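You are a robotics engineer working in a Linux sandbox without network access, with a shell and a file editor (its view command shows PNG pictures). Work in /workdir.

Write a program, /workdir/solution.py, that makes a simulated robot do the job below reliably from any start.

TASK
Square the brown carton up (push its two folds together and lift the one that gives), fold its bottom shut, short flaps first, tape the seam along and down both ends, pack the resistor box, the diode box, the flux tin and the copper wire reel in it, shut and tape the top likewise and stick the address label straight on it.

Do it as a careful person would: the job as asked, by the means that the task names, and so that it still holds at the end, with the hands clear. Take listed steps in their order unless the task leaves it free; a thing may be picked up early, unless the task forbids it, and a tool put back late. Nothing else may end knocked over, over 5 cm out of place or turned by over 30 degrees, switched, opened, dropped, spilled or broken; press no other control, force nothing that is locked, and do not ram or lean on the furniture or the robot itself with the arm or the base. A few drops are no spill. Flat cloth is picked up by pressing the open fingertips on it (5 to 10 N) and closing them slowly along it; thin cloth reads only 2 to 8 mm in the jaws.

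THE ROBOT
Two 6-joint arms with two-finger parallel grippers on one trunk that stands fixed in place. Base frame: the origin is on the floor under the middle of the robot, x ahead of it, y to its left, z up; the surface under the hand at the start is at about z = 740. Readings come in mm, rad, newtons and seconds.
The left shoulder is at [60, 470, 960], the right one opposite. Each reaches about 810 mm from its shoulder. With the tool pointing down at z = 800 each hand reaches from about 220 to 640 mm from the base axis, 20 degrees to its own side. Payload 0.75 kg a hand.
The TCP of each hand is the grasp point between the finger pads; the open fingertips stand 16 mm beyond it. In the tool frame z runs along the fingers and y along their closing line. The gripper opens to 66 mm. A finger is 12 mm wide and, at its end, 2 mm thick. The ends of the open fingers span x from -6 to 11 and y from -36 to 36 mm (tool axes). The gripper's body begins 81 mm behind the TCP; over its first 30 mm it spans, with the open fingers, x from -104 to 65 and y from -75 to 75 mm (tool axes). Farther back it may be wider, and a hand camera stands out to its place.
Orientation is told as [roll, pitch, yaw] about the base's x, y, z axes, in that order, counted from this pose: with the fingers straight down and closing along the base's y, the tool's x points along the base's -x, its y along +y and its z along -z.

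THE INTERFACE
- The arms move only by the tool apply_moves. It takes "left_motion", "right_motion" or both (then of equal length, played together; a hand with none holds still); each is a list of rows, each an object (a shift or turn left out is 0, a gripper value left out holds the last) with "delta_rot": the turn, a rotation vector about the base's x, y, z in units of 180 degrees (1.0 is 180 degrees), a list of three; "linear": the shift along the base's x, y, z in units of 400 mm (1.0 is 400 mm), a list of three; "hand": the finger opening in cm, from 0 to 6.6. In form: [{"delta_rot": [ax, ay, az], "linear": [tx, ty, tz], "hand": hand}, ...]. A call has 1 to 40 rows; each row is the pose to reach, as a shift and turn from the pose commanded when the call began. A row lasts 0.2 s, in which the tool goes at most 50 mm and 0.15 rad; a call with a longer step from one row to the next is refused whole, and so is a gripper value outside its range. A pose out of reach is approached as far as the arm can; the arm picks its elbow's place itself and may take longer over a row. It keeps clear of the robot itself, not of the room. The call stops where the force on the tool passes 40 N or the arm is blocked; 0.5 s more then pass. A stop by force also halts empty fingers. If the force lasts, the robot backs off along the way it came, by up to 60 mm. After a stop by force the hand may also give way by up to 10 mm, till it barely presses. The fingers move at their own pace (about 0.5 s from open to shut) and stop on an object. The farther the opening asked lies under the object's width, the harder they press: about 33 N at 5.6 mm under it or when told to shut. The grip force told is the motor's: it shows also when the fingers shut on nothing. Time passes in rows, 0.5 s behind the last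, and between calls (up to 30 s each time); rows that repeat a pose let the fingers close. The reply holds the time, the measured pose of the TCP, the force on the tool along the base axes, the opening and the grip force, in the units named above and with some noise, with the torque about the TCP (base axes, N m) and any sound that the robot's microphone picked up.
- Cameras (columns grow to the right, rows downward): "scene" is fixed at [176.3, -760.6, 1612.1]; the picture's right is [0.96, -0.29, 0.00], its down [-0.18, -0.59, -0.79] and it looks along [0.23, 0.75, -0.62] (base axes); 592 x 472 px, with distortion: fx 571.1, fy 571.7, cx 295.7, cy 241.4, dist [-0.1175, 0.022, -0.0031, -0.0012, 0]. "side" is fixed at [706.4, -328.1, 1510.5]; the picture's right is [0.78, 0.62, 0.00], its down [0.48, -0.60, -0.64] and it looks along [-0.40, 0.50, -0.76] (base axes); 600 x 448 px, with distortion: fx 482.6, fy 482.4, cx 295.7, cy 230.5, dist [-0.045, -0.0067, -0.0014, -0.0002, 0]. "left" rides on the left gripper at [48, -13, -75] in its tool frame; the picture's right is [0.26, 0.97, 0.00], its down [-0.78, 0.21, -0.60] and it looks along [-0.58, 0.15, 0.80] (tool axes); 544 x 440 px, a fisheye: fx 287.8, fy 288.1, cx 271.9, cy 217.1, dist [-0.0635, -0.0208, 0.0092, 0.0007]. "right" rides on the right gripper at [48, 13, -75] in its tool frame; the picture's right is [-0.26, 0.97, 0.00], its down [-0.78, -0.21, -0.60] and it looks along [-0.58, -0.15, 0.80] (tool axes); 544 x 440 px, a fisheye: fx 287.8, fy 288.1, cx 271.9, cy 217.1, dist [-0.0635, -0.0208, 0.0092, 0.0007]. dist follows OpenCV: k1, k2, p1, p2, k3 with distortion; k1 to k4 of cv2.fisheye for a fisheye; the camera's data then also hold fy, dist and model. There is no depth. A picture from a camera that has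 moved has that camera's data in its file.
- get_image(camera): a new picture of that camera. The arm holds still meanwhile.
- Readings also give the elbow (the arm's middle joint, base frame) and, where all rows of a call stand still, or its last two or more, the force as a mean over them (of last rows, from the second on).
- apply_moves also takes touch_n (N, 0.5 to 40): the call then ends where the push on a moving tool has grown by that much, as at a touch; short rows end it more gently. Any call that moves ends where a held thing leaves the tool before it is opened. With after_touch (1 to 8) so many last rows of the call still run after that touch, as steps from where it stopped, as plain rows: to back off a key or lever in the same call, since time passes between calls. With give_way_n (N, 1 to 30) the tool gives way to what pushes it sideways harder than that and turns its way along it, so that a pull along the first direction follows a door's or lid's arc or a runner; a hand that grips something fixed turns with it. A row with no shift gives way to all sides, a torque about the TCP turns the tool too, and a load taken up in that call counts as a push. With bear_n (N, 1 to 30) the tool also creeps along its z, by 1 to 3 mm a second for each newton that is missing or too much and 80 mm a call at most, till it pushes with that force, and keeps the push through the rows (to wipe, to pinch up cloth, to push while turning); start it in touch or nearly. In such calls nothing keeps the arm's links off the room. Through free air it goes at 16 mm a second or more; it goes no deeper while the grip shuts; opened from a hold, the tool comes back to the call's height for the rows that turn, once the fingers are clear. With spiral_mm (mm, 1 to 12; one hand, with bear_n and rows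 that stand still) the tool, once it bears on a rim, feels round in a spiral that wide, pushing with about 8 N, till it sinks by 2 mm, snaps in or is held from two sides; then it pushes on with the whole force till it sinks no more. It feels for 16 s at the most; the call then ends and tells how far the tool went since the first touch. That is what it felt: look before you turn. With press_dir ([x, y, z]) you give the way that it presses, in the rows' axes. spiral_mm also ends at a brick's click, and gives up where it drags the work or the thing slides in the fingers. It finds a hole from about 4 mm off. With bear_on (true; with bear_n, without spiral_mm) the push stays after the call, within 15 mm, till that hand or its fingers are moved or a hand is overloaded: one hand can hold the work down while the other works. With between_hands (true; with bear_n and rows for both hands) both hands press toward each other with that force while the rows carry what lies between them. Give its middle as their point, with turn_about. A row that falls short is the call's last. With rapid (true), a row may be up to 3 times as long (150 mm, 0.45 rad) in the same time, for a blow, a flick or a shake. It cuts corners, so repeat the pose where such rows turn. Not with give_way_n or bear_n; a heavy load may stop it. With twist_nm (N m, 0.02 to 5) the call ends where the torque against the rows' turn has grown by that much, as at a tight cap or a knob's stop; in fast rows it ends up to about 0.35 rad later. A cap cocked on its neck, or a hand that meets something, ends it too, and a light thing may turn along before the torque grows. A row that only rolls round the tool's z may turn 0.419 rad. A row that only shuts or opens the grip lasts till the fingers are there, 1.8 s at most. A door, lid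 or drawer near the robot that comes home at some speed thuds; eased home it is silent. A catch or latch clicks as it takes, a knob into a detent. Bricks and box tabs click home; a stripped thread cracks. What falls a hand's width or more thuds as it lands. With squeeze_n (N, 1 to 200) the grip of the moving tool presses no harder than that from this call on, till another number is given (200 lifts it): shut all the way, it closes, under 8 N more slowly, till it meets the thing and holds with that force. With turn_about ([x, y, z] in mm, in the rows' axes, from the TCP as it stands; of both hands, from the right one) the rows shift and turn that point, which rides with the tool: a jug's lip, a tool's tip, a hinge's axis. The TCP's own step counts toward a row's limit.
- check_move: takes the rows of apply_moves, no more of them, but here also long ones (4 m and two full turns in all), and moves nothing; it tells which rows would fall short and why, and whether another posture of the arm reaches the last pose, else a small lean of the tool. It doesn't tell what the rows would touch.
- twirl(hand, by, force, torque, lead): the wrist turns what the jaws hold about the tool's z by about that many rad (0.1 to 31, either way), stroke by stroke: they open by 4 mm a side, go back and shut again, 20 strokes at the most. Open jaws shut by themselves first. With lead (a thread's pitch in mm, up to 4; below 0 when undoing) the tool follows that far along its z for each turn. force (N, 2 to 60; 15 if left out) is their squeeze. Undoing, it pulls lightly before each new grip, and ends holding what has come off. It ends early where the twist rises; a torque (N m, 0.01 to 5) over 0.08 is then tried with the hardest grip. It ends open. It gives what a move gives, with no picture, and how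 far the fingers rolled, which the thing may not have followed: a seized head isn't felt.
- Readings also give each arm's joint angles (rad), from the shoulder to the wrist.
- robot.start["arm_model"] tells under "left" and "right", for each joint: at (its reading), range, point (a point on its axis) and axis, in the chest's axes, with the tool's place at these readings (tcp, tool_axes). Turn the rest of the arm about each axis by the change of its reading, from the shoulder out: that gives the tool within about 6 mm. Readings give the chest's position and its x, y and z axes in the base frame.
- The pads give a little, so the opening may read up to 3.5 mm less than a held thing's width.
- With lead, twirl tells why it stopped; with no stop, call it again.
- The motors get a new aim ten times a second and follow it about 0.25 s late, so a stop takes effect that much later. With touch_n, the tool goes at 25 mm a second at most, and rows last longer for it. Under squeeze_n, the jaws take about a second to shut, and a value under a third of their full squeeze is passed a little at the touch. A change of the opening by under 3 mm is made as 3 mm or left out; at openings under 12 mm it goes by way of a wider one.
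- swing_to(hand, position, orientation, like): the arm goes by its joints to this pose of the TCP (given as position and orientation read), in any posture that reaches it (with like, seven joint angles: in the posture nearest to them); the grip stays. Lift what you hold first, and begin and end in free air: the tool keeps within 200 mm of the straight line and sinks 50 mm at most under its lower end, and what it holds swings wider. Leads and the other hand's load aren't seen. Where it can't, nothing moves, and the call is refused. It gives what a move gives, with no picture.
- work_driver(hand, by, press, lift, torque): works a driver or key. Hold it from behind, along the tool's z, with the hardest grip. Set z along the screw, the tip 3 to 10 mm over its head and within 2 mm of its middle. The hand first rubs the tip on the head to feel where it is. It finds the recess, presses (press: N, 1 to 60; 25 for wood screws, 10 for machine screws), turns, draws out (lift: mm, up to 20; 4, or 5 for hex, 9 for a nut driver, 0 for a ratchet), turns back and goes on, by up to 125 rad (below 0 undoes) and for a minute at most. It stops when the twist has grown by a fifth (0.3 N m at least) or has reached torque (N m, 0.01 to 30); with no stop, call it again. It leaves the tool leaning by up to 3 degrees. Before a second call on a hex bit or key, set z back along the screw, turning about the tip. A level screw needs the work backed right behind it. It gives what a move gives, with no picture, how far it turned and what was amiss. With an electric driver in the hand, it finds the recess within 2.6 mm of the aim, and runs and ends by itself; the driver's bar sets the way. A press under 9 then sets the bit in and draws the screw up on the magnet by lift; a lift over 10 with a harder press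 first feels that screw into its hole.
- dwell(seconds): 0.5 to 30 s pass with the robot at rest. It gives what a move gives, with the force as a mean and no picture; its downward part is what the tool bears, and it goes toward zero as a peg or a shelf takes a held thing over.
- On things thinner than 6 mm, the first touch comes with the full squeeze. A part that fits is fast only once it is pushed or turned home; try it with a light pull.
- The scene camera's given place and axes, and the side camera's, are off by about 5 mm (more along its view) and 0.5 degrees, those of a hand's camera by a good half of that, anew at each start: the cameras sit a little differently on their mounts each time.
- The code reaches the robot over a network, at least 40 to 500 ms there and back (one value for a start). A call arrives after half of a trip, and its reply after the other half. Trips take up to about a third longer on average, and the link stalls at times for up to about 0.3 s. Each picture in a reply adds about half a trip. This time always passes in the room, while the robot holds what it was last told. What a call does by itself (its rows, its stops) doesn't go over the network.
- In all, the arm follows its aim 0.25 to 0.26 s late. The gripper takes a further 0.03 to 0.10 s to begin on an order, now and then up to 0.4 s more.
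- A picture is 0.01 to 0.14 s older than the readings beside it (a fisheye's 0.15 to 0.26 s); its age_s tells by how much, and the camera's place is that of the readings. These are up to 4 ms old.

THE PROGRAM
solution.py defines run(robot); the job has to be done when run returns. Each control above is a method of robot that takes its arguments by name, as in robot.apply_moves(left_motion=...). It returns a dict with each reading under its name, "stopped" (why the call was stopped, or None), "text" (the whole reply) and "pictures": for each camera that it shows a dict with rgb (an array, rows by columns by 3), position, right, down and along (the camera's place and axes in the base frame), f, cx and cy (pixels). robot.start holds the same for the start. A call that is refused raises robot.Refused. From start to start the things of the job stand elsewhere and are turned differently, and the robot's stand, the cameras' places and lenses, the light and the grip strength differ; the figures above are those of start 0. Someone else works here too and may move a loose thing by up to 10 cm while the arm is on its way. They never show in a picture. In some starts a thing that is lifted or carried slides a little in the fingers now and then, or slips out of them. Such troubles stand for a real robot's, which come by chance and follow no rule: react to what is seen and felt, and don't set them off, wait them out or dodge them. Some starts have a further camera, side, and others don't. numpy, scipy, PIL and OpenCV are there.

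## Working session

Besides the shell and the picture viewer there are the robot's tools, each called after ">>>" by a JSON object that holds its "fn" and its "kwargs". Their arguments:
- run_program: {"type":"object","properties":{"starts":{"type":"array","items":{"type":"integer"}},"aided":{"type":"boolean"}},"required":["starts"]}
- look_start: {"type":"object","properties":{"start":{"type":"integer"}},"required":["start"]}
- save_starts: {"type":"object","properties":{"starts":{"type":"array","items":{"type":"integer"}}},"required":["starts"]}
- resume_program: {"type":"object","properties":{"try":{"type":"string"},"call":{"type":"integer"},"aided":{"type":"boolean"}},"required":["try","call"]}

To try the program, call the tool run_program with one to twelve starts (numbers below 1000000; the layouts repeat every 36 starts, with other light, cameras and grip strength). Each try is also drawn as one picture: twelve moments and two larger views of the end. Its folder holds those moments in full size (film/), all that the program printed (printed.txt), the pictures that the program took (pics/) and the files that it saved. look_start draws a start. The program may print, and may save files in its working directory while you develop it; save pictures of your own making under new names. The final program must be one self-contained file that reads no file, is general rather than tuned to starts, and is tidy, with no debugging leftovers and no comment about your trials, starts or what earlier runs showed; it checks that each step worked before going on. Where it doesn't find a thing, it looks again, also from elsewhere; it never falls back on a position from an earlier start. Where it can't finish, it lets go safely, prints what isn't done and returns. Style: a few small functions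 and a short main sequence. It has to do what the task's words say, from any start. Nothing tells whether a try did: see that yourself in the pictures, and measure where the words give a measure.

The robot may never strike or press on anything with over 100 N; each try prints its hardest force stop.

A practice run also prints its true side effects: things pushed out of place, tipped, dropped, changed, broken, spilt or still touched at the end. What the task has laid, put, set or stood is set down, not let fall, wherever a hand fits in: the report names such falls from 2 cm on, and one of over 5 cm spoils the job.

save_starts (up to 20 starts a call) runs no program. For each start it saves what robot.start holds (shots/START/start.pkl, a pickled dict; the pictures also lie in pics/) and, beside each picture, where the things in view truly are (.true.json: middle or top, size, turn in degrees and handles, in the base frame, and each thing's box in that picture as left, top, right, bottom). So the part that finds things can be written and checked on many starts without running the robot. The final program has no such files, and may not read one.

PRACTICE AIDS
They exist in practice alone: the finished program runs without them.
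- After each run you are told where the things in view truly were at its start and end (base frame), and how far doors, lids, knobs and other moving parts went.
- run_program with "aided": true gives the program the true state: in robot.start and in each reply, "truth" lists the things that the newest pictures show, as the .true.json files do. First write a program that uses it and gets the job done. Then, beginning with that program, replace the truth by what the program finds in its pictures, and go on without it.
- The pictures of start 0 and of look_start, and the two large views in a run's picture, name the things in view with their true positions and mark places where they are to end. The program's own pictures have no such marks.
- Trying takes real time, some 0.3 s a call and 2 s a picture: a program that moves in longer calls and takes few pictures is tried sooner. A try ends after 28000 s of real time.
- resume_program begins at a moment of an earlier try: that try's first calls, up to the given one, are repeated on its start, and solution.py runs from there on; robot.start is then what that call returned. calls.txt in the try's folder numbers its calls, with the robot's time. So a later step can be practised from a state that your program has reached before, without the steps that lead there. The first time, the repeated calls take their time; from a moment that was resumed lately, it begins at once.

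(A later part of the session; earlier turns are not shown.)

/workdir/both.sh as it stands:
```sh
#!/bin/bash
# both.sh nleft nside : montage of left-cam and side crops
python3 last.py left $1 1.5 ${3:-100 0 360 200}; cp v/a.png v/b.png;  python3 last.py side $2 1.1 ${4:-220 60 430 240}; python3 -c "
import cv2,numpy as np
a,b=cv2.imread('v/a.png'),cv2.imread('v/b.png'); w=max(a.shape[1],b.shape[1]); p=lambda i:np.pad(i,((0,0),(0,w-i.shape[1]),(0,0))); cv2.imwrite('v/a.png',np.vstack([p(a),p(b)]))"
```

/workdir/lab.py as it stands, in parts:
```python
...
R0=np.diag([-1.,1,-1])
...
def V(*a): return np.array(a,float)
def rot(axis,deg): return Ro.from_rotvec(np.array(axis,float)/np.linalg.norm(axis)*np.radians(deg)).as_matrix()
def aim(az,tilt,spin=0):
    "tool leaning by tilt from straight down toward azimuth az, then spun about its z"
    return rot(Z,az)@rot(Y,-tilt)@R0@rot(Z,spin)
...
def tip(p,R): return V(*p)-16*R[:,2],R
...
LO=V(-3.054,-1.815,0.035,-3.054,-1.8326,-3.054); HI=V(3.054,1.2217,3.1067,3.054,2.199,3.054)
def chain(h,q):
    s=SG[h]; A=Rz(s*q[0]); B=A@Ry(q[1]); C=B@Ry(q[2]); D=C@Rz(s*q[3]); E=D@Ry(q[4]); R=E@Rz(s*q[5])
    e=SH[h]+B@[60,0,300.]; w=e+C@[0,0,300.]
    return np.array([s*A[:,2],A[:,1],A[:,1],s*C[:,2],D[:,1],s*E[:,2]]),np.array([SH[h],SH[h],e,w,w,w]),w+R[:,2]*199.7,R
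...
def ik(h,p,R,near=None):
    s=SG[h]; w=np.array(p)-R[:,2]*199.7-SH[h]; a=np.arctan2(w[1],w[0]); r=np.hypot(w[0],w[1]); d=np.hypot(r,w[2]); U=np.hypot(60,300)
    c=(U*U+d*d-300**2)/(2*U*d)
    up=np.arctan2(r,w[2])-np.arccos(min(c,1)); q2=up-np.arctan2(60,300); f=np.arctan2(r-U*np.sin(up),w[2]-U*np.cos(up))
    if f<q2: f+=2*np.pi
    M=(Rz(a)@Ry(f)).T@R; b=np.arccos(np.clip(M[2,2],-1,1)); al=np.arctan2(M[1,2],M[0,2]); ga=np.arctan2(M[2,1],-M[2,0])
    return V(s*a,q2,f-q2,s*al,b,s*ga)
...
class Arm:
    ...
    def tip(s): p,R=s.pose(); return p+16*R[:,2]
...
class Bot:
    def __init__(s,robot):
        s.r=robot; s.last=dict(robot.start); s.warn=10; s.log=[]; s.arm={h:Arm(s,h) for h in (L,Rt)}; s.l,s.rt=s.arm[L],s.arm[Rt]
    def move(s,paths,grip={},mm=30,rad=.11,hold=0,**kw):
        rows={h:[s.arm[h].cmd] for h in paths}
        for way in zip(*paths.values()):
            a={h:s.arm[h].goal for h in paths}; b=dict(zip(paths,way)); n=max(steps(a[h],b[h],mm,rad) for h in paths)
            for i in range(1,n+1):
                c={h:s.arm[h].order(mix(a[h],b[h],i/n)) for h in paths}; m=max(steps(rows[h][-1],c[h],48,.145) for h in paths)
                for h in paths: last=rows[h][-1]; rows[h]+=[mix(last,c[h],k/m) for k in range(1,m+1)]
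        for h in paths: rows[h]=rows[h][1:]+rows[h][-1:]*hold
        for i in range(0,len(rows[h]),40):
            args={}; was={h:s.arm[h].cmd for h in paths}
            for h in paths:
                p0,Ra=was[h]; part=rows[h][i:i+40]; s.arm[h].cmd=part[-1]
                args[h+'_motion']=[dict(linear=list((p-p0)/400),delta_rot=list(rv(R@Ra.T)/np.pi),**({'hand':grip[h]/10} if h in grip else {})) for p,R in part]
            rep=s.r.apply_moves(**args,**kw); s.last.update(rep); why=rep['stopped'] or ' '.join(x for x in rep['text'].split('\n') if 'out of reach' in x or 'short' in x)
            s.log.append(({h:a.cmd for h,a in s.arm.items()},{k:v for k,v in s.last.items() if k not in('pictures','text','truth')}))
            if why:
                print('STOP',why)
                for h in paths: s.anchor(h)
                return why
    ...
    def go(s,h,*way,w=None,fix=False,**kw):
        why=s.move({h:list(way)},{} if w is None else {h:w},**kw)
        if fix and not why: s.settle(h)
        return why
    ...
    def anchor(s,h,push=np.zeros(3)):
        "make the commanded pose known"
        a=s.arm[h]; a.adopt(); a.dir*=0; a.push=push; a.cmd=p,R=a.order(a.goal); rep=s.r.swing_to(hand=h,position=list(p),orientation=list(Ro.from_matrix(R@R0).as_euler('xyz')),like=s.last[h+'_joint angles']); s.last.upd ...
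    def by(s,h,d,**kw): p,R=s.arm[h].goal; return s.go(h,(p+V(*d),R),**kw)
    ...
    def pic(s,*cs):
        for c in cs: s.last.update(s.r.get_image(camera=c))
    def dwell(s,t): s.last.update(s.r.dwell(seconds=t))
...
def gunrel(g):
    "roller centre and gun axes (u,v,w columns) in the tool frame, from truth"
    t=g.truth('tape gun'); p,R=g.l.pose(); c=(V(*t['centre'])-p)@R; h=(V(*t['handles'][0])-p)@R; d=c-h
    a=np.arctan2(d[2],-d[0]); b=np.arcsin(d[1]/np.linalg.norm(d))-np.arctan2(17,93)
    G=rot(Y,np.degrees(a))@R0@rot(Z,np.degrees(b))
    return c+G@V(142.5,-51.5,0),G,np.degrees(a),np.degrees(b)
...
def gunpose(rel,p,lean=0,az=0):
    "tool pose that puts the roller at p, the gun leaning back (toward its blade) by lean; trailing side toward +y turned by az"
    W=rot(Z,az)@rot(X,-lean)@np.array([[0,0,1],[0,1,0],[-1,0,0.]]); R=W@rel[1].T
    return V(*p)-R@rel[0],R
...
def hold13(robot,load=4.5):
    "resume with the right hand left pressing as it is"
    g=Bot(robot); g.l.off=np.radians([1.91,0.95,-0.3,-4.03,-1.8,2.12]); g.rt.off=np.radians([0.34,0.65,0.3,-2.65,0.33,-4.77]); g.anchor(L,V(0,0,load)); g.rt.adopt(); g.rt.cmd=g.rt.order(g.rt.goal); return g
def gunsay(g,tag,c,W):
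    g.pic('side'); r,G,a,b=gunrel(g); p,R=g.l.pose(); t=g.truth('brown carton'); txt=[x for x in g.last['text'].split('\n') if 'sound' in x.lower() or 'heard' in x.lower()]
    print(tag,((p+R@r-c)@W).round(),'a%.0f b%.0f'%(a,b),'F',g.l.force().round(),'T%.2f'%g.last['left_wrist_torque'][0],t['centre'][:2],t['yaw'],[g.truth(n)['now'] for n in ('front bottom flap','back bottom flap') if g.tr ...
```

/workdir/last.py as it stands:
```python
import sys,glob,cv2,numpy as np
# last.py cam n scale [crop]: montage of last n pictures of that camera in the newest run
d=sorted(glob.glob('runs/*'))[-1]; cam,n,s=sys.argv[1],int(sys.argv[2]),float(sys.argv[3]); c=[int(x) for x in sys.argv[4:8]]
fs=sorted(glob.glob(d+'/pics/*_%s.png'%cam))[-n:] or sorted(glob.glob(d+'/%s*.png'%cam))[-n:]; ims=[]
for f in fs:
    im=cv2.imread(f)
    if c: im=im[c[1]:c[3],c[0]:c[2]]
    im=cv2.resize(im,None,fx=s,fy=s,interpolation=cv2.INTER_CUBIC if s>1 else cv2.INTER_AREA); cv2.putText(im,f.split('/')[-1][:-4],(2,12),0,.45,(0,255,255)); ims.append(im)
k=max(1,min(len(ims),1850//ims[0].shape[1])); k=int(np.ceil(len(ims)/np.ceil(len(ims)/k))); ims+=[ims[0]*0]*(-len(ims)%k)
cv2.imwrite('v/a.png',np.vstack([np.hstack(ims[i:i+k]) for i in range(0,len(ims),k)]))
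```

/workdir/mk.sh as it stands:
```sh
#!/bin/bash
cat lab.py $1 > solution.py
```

View /workdir/v/a.png

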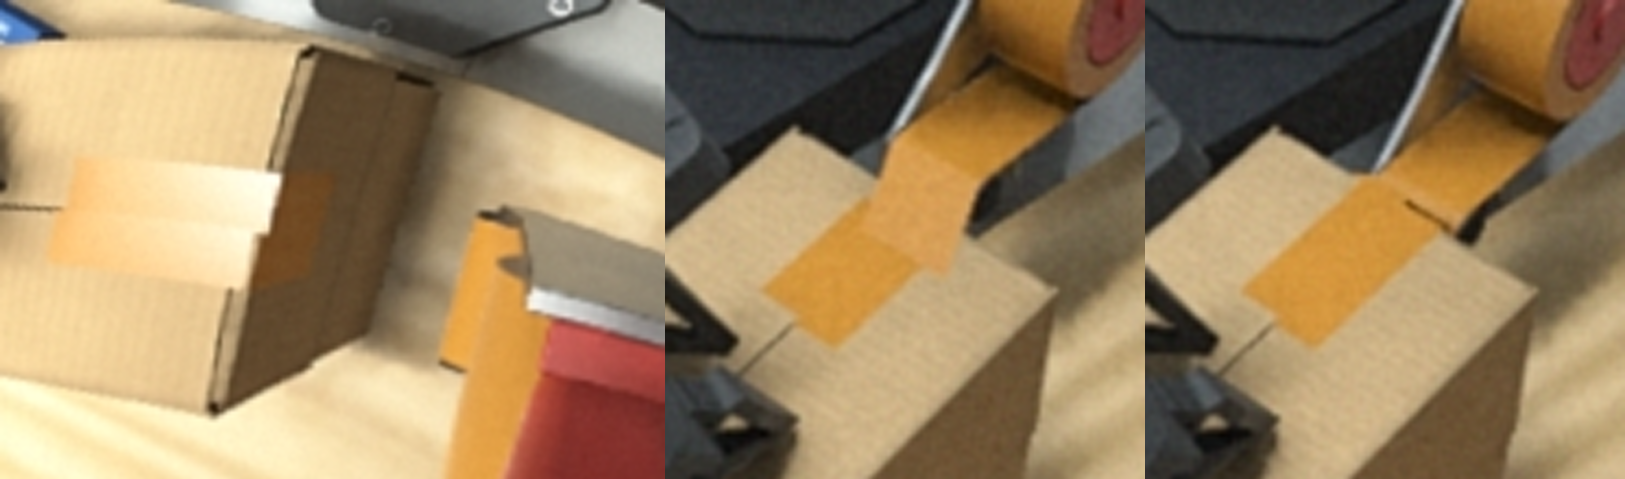

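```bash
cd /workdir; python3 - <<'E'
s=open('lab.py').read()
s=s.replace("            s.log.append((","            for x in rep['text'].split('\\n'):\n                if not x.startswith(('left_','right_','t:','chest','truth','stopped')) and x not in s.told: s.told.add(x); print('TEXT',x[:150])\n            s.log.append((").replace("s.warn=10;","s.warn=3; s.told=set();")
open('lab.py','w').write(s)
E
cat > e22.py <<'E'
def run(robot):
    g=hold13(robot); g.pic('side'); rel=gunrel(g); c=V(353,210,921); W=rot(Z,10); say=lambda t:gunsay(g,t,c,W)
    P=lambda y,z,lean:gunpose(rel,c+W@V(0,y,z),lean,10)
    g.by(Rt,(0,0,-14))
    g.go(L,P(140,-20,37),fix=True); rel=gunrel(g)
    for y,z in ((115,-20),(100,-12)): g.go(L,P(y,z,37),mm=3,hold=3); say((y,z))
    g.go(L,P(150,-30,30),P(200,40,10),mm=6,hold=1); g.pic(L)
    g.go(L,P(150,30,10),P(100,25,0),fix=True)
    g.go(L,P(100,11,0),mm=3); g.l.push=V(0,0,-4.5); g.go(L,P(100,11,0),hold=4)
    g.go(L,P(40,11,0),mm=4,hold=1); say('laid')
    g.l.push=V(0,0,4.5)
    for y,z,l in ((40,20,0),(40,35,5),(50,55,10),(60,75,20),(100,90,30),(150,90,30)): g.go(L,P(y,z,l),mm=5,hold=1); say((y,z))
    g.anchor(Rt); g.by(Rt,(0,-60,80)); g.dwell(5); say('free'); g.dwell(30); say('later')
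    g.go(L,P(200,40,10)); g.pic(L)
E
./mk.sh e22.py
```

```text
(no output)
```

>>> {"fn": "resume_program", "kwargs": {"try": "046_start13", "call": 134, "aided": true}}

```text
start 13: the program ran to its end; ended at 305 s after 39 calls; force stops 0; side effects: pc gun is still touched; picture: runs/052_start13/film.png
truly, at the start (base frame, mm): resistor box middle [296.0, 14.0, 755.0], turned 74.0 degrees; brown carton inside top [395.0, 345.0, 818.0], turned -90.0 degrees; diode box middle [450.0, 29.0, 754.0], turned 63.0 degrees; flux tin middle [406.0, -80.0, 753.0], turned -90.0 degrees; copper wire reel middle [320.0, -96.0, 756.0], turned -90.0 degrees; address label middle [545.0, -25.0, 815.0], turned -90.0 degrees; brown carton left bottom flap middle [355.0, 380.0, 748.0], turned to 0.0 degrees (shut 90.0, open 0.0); brown carton front bottom flap middle [351.0, 345.0, 742.0], turned to 0.0 degrees (shut 90.0, open 0.0); brown carton left wall middle [440.0, 380.0, 748.0], turned to 2.0 degrees (shut 90.0, open 0.0); brown carton back bottom flap middle [351.0, 195.0, 751.0], turned to 0.0 degrees (shut 90.0, open 0.0); brown carton right bottom flap middle [355.0, 160.0, 744.0], turned to -0.0 degrees (shut 90.0, open 0.0); red tape gun middle [443.0, 550.0, 769.0], turned 0.0 degrees; brown carton left top flap middle [525.0, 380.0, 748.0], turned to 0.0 degrees (shut 90.0, open 0.0); black banana plug middle [329.0, -191.0, 746.0], turned 90.0 degrees; brown carton front top flap middle [529.0, 345.0, 742.0], turned to 0.0 degrees (shut 90.0, open 0.0); brown carton back wall middle [440.0, 195.0, 751.0], turned to 178.0 degrees (shut 90.0, open 0.0)
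truly, at the end (base frame, mm): brown carton middle [271.0, 151.0, 866.0], turned -80.0 degrees; resistor box middle [293.0, -2.0, 755.0], turned 76.0 degrees; brown carton inside top [347.0, 165.0, 911.0], turned -80.0 degrees; diode box middle [450.0, 29.0, 754.0], turned 63.0 degrees; flux tin middle [406.0, -80.0, 753.0], turned -90.0 degrees; copper wire reel middle [320.0, -96.0, 756.0], turned -90.0 degrees; address label middle [545.0, -25.0, 815.0], turned -90.0 degrees; brown carton back bottom flap middle [394.0, 167.0, 941.0], turned to 52.1 degrees (shut 90.0, open 0.0); brown carton front bottom flap middle [301.0, 157.0, 940.0], turned to 53.1 degrees (shut 90.0, open 0.0); brown carton right bottom flap middle [362.0, 89.0, 908.0], turned to 97.4 degrees (shut 90.0, open 0.0); red tape gun middle [302.0, 484.0, 1089.0], turned -85.0 degrees; brown carton left bottom flap middle [333.0, 235.0, 908.0], turned to 98.6 degrees (shut 90.0, open 0.0); brown carton right wall middle [367.0, 52.0, 866.0], turned to 87.7 degrees (shut 90.0, open 0.0); brown carton back wall middle [423.0, 172.0, 866.0], turned to 92.3 degrees (shut 90.0, open 0.0); brown carton left wall middle [328.0, 272.0, 866.0], turned to 87.7 degrees (shut 90.0, open 0.0); brown carton right top flap middle [367.0, 52.0, 782.0], turned to 0.6 degrees (shut 90.0, open 0.0)
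truly, parts that move: brown carton left bottom flap turns from 90 (shut) to 0 (open) degrees: 0 at the start, 0 to 98.7 on the way, 98.6 at the end; brown carton front bottom flap turns from 90 (shut) to 0 (open) degrees: 0 at the start, 0 to 90.6 on the way, 53.1 at the end; brown carton left wall turns from 90 (shut) to 0 (open) degrees: 2 at the start, 2 to 89.8 on the way, 87.7 at the end; brown carton back bottom flap turns from 90 (shut) to 0 (open) degrees: 0 at the start, 0 to 90.4 on the way, 52.1 at the end; brown carton right bottom flap turns from 90 (shut) to 0 (open) degrees: -0 at the start, -0 to 97.6 on the way, 97.4 at the end; brown carton left top flap turns from 90 (shut) to 0 (open) degrees: 0 at the start, 0 to 0 on the way, 0 at the end; brown carton front top flap turns from 90 (shut) to 0 (open) degrees: 0 at the start, 0 to 0 on the way, 0 at the end; brown carton back wall turns from 90 (shut) to 0 (open) degrees: 178 at the start, 90.2 to 178 on the way, 92.3 at the end
TEXT right joints allow a turn about the tool's z of: [3.491, -2.443]
TEXT hardest press of base, trunk or arm so far: 58 N
TEXT stops so far: 1
TEXT left joints allow a turn about the tool's z of: [2.443, -3.491]
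TEXT the left forearm leant on something, up to 35 N
TEXT stops so far: 2
STOP stopped in row 3 (left hand): the arm was blocked (forearm on something outside); the commanded pose is now the measured one
TEXT left joints allow a turn about the tool's z of: [2.618, -3.316]
(115, -20) [ -4. 124. -30.] a89 b1 F [ 4.  4. -2.] T0.49 [277.0, 199.0] -80.0 [87.7, 84.8]
(100, -12) [ -3. 124. -35.] a89 b6 F [-0.  2. -7.] T0.64 [277.0, 199.0] -80.0 [86.6, 83.1]
TEXT left joints allow a turn about the tool's z of: [2.967, -2.967]
TEXT left joints allow a turn about the tool's z of: [3.491, -2.443]
TEXT left joints allow a turn about the tool's z of: [3.665, -2.269]
laid [-4. 80.  7.] a90 b7 F [ -7.   7. -11.] T0.57 [275.0, 158.0] -80.0 [84.8, 75.5]
(40, 20) [-2. 69. 23.] a90 b6 F [ -5.   4. -11.] T-0.05 [275.0, 157.0] -80.0 [84.6, 74.7]
(40, 35) [-2. 45. 34.] a90 b1 F [ 6. -4.  2.] T0.07 [275.0, 157.0] -80.0 [84.4, 74.1]
(50, 55) [-4. 55. 54.] a90 b1 F [ 5. -2.  2.] T0.10 [275.0, 157.0] -80.0 [84.1, 73.3]
TEXT left joints allow a turn about the tool's z of: [3.316, -2.618]
(60, 75) [-4. 62. 69.] a90 b1 F [ 5. -1.  2.] T0.20 [275.0, 157.0] -80.0 [83.8, 72.5]
(100, 90) [-7. 99. 83.] a90 b0 F [ 4.  0. -1.] T0.27 [273.0, 157.0] -80.0 [81.6, 70.9]
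TEXT left joints allow a turn about the tool's z of: [2.793, -3.142]
(150, 90) [ -6. 150.  84.] a90 b0 F [-4. -2. -9.] T0.18 [273.0, 157.0] -80.0 [81.5, 70.5]
TEXT right joints allow a turn about the tool's z of: [3.665, -2.443]
free [ -3. 151.  84.] a90 b1 F [-2. -1. -6.] T0.21 [271.0, 151.0] -80.0 [53.1, 52.1]
later [ -4. 152.  84.] a90 b1 F [ 0.  0. -4.] T0.19 [271.0, 151.0] -80.0 [53.1, 52.1]
```

```bash
cd /workdir; ./both.sh 2 8
```

```text
(no output)
```

View /workdir/v/a.png

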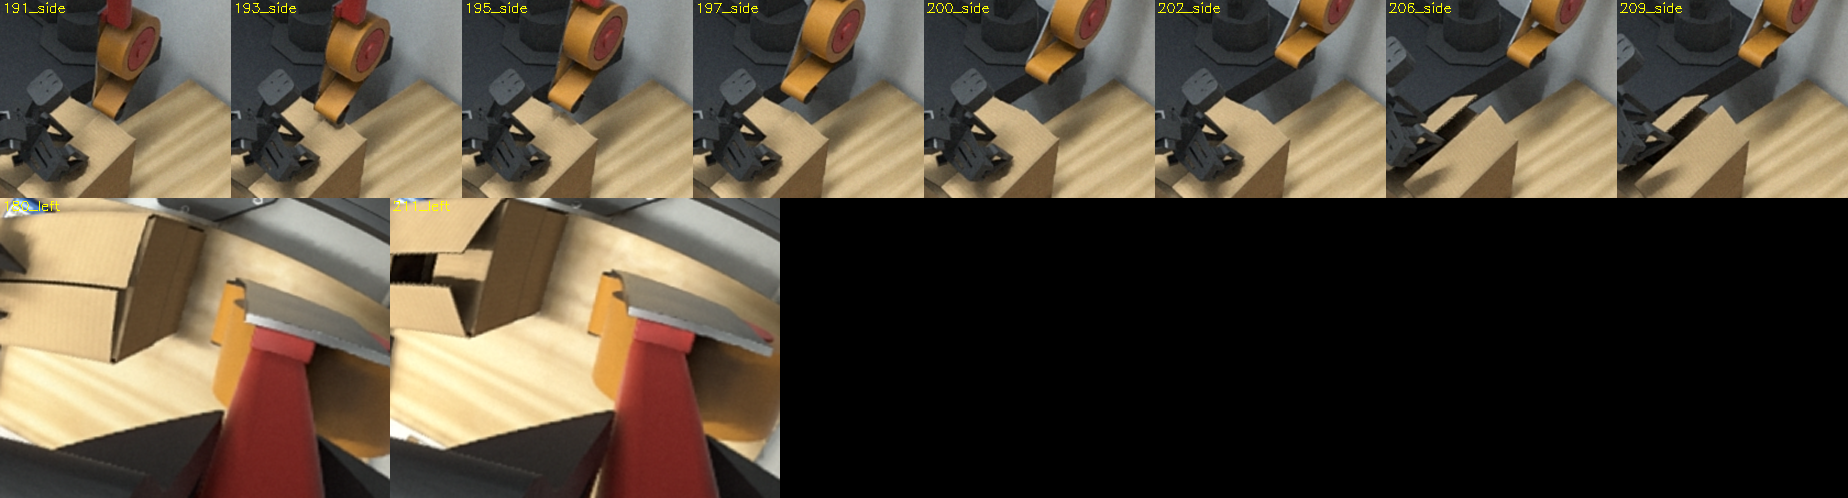

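```bash
cd /workdir; sed -i "s/and x not in s.told/and 'joints allow' not in x and x not in s.told/" lab.py; sed -i 's/P(140,-20,37)/P(138,-20,30)/; s/((115,-20),(100,-12)): g.go(L,P(y,z,37)/((115,-15),(100,-8),(90,-3)): g.go(L,P(y,z,30)/; s/P(150,-30,30),P(200,40,10)/P(138,-30,28),P(200,40,10)/; s/(100,90,30),(150,90,30)/(100,90,25),(140,90,25)/' e22.py; ./mk.sh e22.py
```

```text
(no output)
```

>>> {"fn": "resume_program", "kwargs": {"try": "046_start13", "call": 134, "aided": true}}

```text
start 13: the program ran to its end; ended at 304 s after 39 calls; force stops 0; side effects: pc gun is still touched; picture: runs/053_start13/film.png
truly, at the start (base frame, mm): resistor box middle [296.0, 14.0, 755.0], turned 74.0 degrees; brown carton inside top [395.0, 345.0, 818.0], turned -90.0 degrees; diode box middle [450.0, 29.0, 754.0], turned 63.0 degrees; flux tin middle [406.0, -80.0, 753.0], turned -90.0 degrees; copper wire reel middle [320.0, -96.0, 756.0], turned -90.0 degrees; address label middle [545.0, -25.0, 815.0], turned -90.0 degrees; brown carton left bottom flap middle [355.0, 380.0, 748.0], turned to 0.0 degrees (shut 90.0, open 0.0); brown carton front bottom flap middle [351.0, 345.0, 742.0], turned to 0.0 degrees (shut 90.0, open 0.0); brown carton left wall middle [440.0, 380.0, 748.0], turned to 2.0 degrees (shut 90.0, open 0.0); brown carton back bottom flap middle [351.0, 195.0, 751.0], turned to 0.0 degrees (shut 90.0, open 0.0); brown carton right bottom flap middle [355.0, 160.0, 744.0], turned to -0.0 degrees (shut 90.0, open 0.0); red tape gun middle [443.0, 550.0, 769.0], turned 0.0 degrees; brown carton left top flap middle [525.0, 380.0, 748.0], turned to 0.0 degrees (shut 90.0, open 0.0); black banana plug middle [329.0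, -191.0, 746.0], turned 90.0 degrees; brown carton front top flap middle [529.0, 345.0, 742.0], turned to 0.0 degrees (shut 90.0, open 0.0); brown carton back wall middle [440.0, 195.0, 751.0], turned to 178.0 degrees (shut 90.0, open 0.0)
truly, at the end (base frame, mm): brown carton middle [277.0, 199.0, 866.0], turned -80.0 degrees; resistor box middle [296.0, 14.0, 755.0], turned 74.0 degrees; brown carton inside top [352.0, 212.0, 911.0], turned -80.0 degrees; diode box middle [450.0, 29.0, 754.0], turned 63.0 degrees; flux tin middle [406.0, -80.0, 753.0], turned -90.0 degrees; copper wire reel middle [320.0, -96.0, 756.0], turned -90.0 degrees; address label middle [545.0, -25.0, 815.0], turned -90.0 degrees; brown carton right bottom flap middle [367.0, 137.0, 908.0], turned to 97.6 degrees (shut 90.0, open 0.0); red tape gun middle [302.0, 484.0, 1091.0], turned -82.0 degrees; brown carton back bottom flap middle [391.0, 214.0, 917.0], turned to 90.5 degrees (shut 90.0, open 0.0); brown carton front bottom flap middle [314.0, 205.0, 917.0], turned to 90.6 degrees (shut 90.0, open 0.0); brown carton right wall middle [372.0, 99.0, 866.0], turned to 87.9 degrees (shut 90.0, open 0.0); brown carton back wall middle [429.0, 221.0, 866.0], turned to 92.1 degrees (shut 90.0, open 0.0); brown carton left bottom flap middle [338.0, 282.0, 907.0], turned to 99.6 degrees (shut 90.0, open 0.0); brown carton right top flap middle [372.0, 99.0, 782.0], turned to -0.0 degrees (shut 90.0, open 0.0); brown carton left wall middle [333.0, 320.0, 866.0], turned to 87.9 degrees (shut 90.0, open 0.0)
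truly, parts that move: brown carton left bottom flap turns from 90 (shut) to 0 (open) degrees: 0 at the start, 0 to 99.9 on the way, 99.6 at the end; brown carton front bottom flap turns from 90 (shut) to 0 (open) degrees: 0 at the start, 0 to 90.7 on the way, 90.6 at the end; brown carton left wall turns from 90 (shut) to 0 (open) degrees: 2 at the start, 2 to 87.9 on the way, 87.9 at the end; brown carton back bottom flap turns from 90 (shut) to 0 (open) degrees: 0 at the start, 0 to 90.6 on the way, 90.5 at the end; brown carton right bottom flap turns from 90 (shut) to 0 (open) degrees: -0 at the start, -0 to 97.6 on the way, 97.6 at the end; brown carton left top flap turns from 90 (shut) to 0 (open) degrees: 0 at the start, 0 to 0 on the way, 0 at the end; brown carton front top flap turns from 90 (shut) to 0 (open) degrees: 0 at the start, 0 to 0 on the way, 0 at the end; brown carton back wall turns from 90 (shut) to 0 (open) degrees: 178 at the start, 92.1 to 178 on the way, 92.1 at the end
TEXT hardest press of base, trunk or arm so far: 58 N
TEXT stops so far: 1
(115, -15) [  0. 125. -22.] a89 b2 F [-1.  3. -7.] T0.48 [277.0, 199.0] -80.0 [90.6, 90.4]
(100, -8) [  1. 125. -26.] a89 b6 F [-1.  3. -6.] T0.61 [277.0, 199.0] -80.0 [90.6, 90.4]
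TEXT heard: rip
(90, -3) [  3. 124. -25.] a89 b7 F [-2.  5. -8.] T1.12 [277.0, 199.0] -80.0 [90.6, 90.4]
TEXT heard: snap
TEXT heard: rip, rip
laid [-0. 47.  8.] a90 b0 F [-5.  4. -4.] T-0.08 [277.0, 199.0] -80.0 [90.6, 90.6]
(40, 20) [-1. 47. 20.] a90 b1 F [ -6.   3. -11.] T-0.13 [277.0, 199.0] -80.0 [90.6, 90.5]
(40, 35) [-0. 47. 34.] a90 b1 F [ 6. -4.  2.] T0.01 [277.0, 199.0] -80.0 [90.6, 90.5]
(50, 55) [-2. 53. 53.] a90 b0 F [ 4. -2.  2.] T-0.01 [277.0, 199.0] -80.0 [90.6, 90.5]
(60, 75) [-2. 64. 72.] a90 b1 F [6. 1. 1.] T0.16 [277.0, 199.0] -80.0 [90.7, 90.5]
(100, 90) [ -2. 103.  87.] a89 b1 F [ 5. -0.  0.] T0.16 [277.0, 199.0] -80.0 [90.7, 90.5]
(140, 90) [ -2. 141.  88.] a89 b1 F [ -3.  -2. -10.] T0.14 [277.0, 199.0] -80.0 [90.7, 90.5]
free [ -1. 142.  89.] a89 b1 F [-2. -1. -7.] T0.15 [277.0, 199.0] -80.0 [90.6, 90.5]
later [ -2. 143.  89.] a90 b1 F [ 0.  0. -4.] T0.13 [277.0, 199.0] -80.0 [90.6, 90.5]
```

```bash
cd /workdir; ./both.sh 2 8
```

```text
(no output)
```

View /workdir/v/a.png

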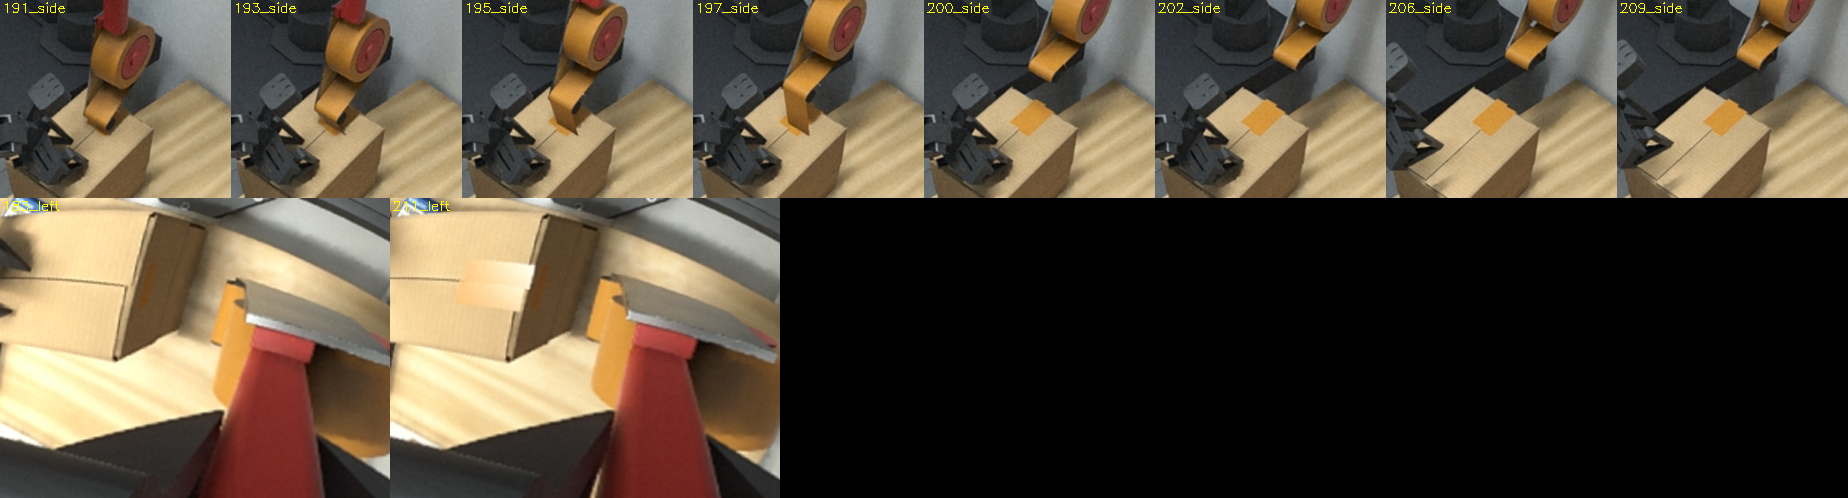

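```bash
cd /workdir
cat > geo.py <<'E'
from lab import *
def handpts(h,w):
    s=-1 if h==L else 1
    P=[(-8,y,-91,22) for y in(-60,-30,0,30,60)]+[(-25,y,-91,16) for y in(-62,62)]+[(12,y,-91,16) for y in(-62,62)]+[(55,13*s,-85,18),(30,13*s,-95,15),(-95,0,-118,32),(-55,0,-118,18),(0,0,-130,35),(0,0,-165,35)]
    for k in(-1,1): P+=[(3,k*(w/2+2),12,5),(3,k*(w/2+5),-5,9),(0,k*(w/2+9),-28,15),(0,k*(w/2+11),-55,24)]
    return np.array(P,float)
def armpts(h,pose,w):
    q=ik(h,*pose); a,o,p,R=chain(h,q); H=handpts(h,w); P=np.c_[p+H[:,:3]@R.T,H[:,3]]
    seg=lambda a,b,r,n:np.c_[a+np.linspace(0,1,n)[:,None]*(b-a),np.full(n,r)]
    return q,np.vstack([P,seg(o[2],o[3],40,8),seg(o[0],o[2],50,5)[1:]])
def gap(A,B): return (np.linalg.norm(A[:,None,:3]-B[None,:,:3],axis=2)-A[:,None,3]-B[None,:,3]).min()
def qm(q): return min((q-LO).min(),(HI-q).min(),q[2]-.3,q[4]-.15)
GUN=np.array([(0,0,w,11) for w in(-18,0,18)]+[(-103+30*np.cos(a),61+30*np.sin(a),0,32) for a in np.arange(0,6.2,1.05)]+[(-45,12,0,28)]+[(u,33,0,18) for u in range(-170,-300,-25)],float)
def gun(p,psi,lean,rel,Lg):
    "roller at p, travelling toward azimuth psi"
    v=-V(np.cos(np.radians(psi)),np.sin(np.radians(psi)),0); G=np.array([-Z,v,np.cross(-Z,v)]).T@rot(Z,-lean)
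    R=G@R0.T@rot(Y,-rel); return (p+G@V(-Lg,33,0),R),np.c_[p+GUN[:,:3]@G.T,GUN[:,3]]
def room(P):
    top=np.where(P[:,0]-P[:,3]<150,833,740); card=(670+np.maximum(P[:,2]-740,0)*.4-P[:,0]-P[:,3])
    return min((640-P[:,1]-P[:,3]).min(),(P[:,2]-P[:,3]-top).min(),card.min())
if __name__=='__main__':
  res=[]
  for cx,cy in ((340,180),(340,220),(380,180),(380,220)):
   for ax in (15,30,45,60,75):
    for back in (0,1):
     for rel in (0,25,45,65,90,115,135,160):
      psi=ax+180*back; d=V(np.cos(np.radians(psi)),np.sin(np.radians(psi)),0); m=9; rm=1e9; ends=[]
      for top in (921,850):
        c=V(cx,cy,top); E=[]
        for s,z,l in ((-135,-50,25),(-114,11,20),(-60,11,15),(0,11,0),(114,11,-35),(125,-50,-48)):
            pose,Gp=gun(c+s*d+z*Z,psi,l,rel,205); q,A=armpts(L,pose,22); m=min(m,qm(q)); P=np.vstack([A[:-3],Gp]); rm=min(rm,room(P)); E.append(np.vstack([A,Gp]))
        ends.append((c,np.vstack(E[:3]),np.vstack(E[-2:])))
      if m<.1 or rm<15: continue
      best=[]
      for k in (1,2):
        b=(-99,)
        for az in (60,75,90,105):
          for tilt in (35,45,55,62):
            for s in (-20,10):
              t=1e9
              for e in ends:
                q,B=armpts(Rt,tip(e[0]+s*d*(1-2*back)+3*Z,aim(az,tilt)),55)
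                t=min(t,gap(B,e[k]) if qm(q)>.05 else -99)
              b=max(b,(round(t),az,tilt,s))
        best.append(b)
      res.append((min(best[0][0],best[1][0],rm,m*200),cx,cy,psi,rel,round(m,2),round(rm),best))
  for r in sorted(res,reverse=True)[:30]: print(r)
E
time python3 geo.py | sed 's/np.float64//g'
```

```text
(31, 340, 180, 210, 160, (0.38), 40, [(55, 60, 45, -20), (31, 105, 62, 10)])
(31, 340, 180, 210, 135, (0.57), 40, [(55, 60, 45, -20), (31, 105, 62, 10)])
(31, 340, 180, 210, 115, (0.4), 40, [(55, 60, 45, -20), (31, 105, 62, 10)])
(23, 380, 180, 210, 160, (0.44), 49, [(55, 60, 45, -20), (23, 105, 62, -20)])
(23, 380, 180, 210, 135, (0.59), 49, [(55, 60, 45, -20), (23, 105, 62, -20)])
(23, 340, 220, 210, 160, (0.53), 40, [(55, 60, 55, -20), (23, 105, 62, -20)])
(23, 340, 220, 210, 135, (0.64), 40, [(55, 60, 55, -20), (23, 105, 62, -20)])
(23, 340, 220, 210, 115, (0.37), 40, [(55, 60, 55, -20), (23, 105, 62, -20)])
((19.823343105830872), 340, 220, 195, 135, (0.43), 20, [(48, 60, 55, -20), (36, 105, 62, -20)])
((19.823343105830872), 340, 180, 195, 135, (0.38), 20, [(47, 60, 45, -20), (55, 105, 62, 10)])
((15.847547999482572), 380, 180, 195, 160, (0.11), 16, [(47, 60, 45, -20), (36, 105, 62, -20)])
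(7, 340, 180, 225, 135, (0.45), 49, [(62, 60, 45, -20), (7, 105, 62, 10)])
(7, 340, 180, 225, 115, (0.42), 49, [(62, 60, 45, -20), (7, 105, 62, 10)])
(-4, 380, 220, 210, 160, (0.48), 49, [(55, 60, 55, -20), (-4, 90, 62, -20)])
(-4, 380, 220, 210, 135, (0.58), 49, [(55, 60, 55, -20), (-4, 90, 62, -20)])
(-4, 380, 180, 225, 135, (0.46), 49, [(62, 60, 45, -20), (-4, 105, 62, -20)])
(-4, 380, 180, 225, 115, (0.49), 49, [(62, 60, 45, -20), (-4, 105, 62, -20)])
(-4, 340, 220, 225, 160, (0.12), 49, [(63, 60, 55, -20), (-4, 105, 62, -20)])
(-4, 340, 220, 225, 135, (0.49), 49, [(63, 60, 55, -20), (-4, 105, 62, -20)])
(-4, 340, 220, 225, 115, (0.48), 49, [(63, 60, 55, -20), (-4, 105, 62, -20)])
(-12, 340, 180, 240, 160, (0.2), 49, [(70, 60, 45, -20), (-12, 105, 62, 10)])
(-12, 340, 180, 240, 135, (0.49), 49, [(70, 60, 45, -20), (-12, 105, 62, 10)])
(-16, 380, 180, 240, 135, (0.46), 49, [(70, 60, 45, -20), (-16, 90, 55, 10)])
(-16, 340, 220, 240, 135, (0.48), 40, [(70, 60, 55, -20), (-16, 90, 55, 10)])
(-16, 340, 220, 240, 115, (0.24), 49, [(70, 60, 55, -20), (-16, 90, 55, 10)])
(-18, 380, 220, 225, 160, (0.2), 49, [(63, 60, 55, -20), (-18, 75, 62, 10)])
(-18, 380, 220, 225, 135, (0.5), 49, [(63, 60, 55, -20), (-18, 75, 62, 10)])
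(-18, 380, 220, 225, 115, (0.52), 49, [(63, 60, 55, -20), (-18, 75, 62, 10)])
(-20, 340, 180, 60, 65, (0.35), 40, [(-20, 90, 45, 10), (108, 90, 62, -20)])
(-20, 340, 180, 60, 45, (0.53), 37, [(-20, 90, 45, 10), (108, 90, 62, -20)])
real	0m2.858s
user	0m2.849s
sys	0m0.082s
```

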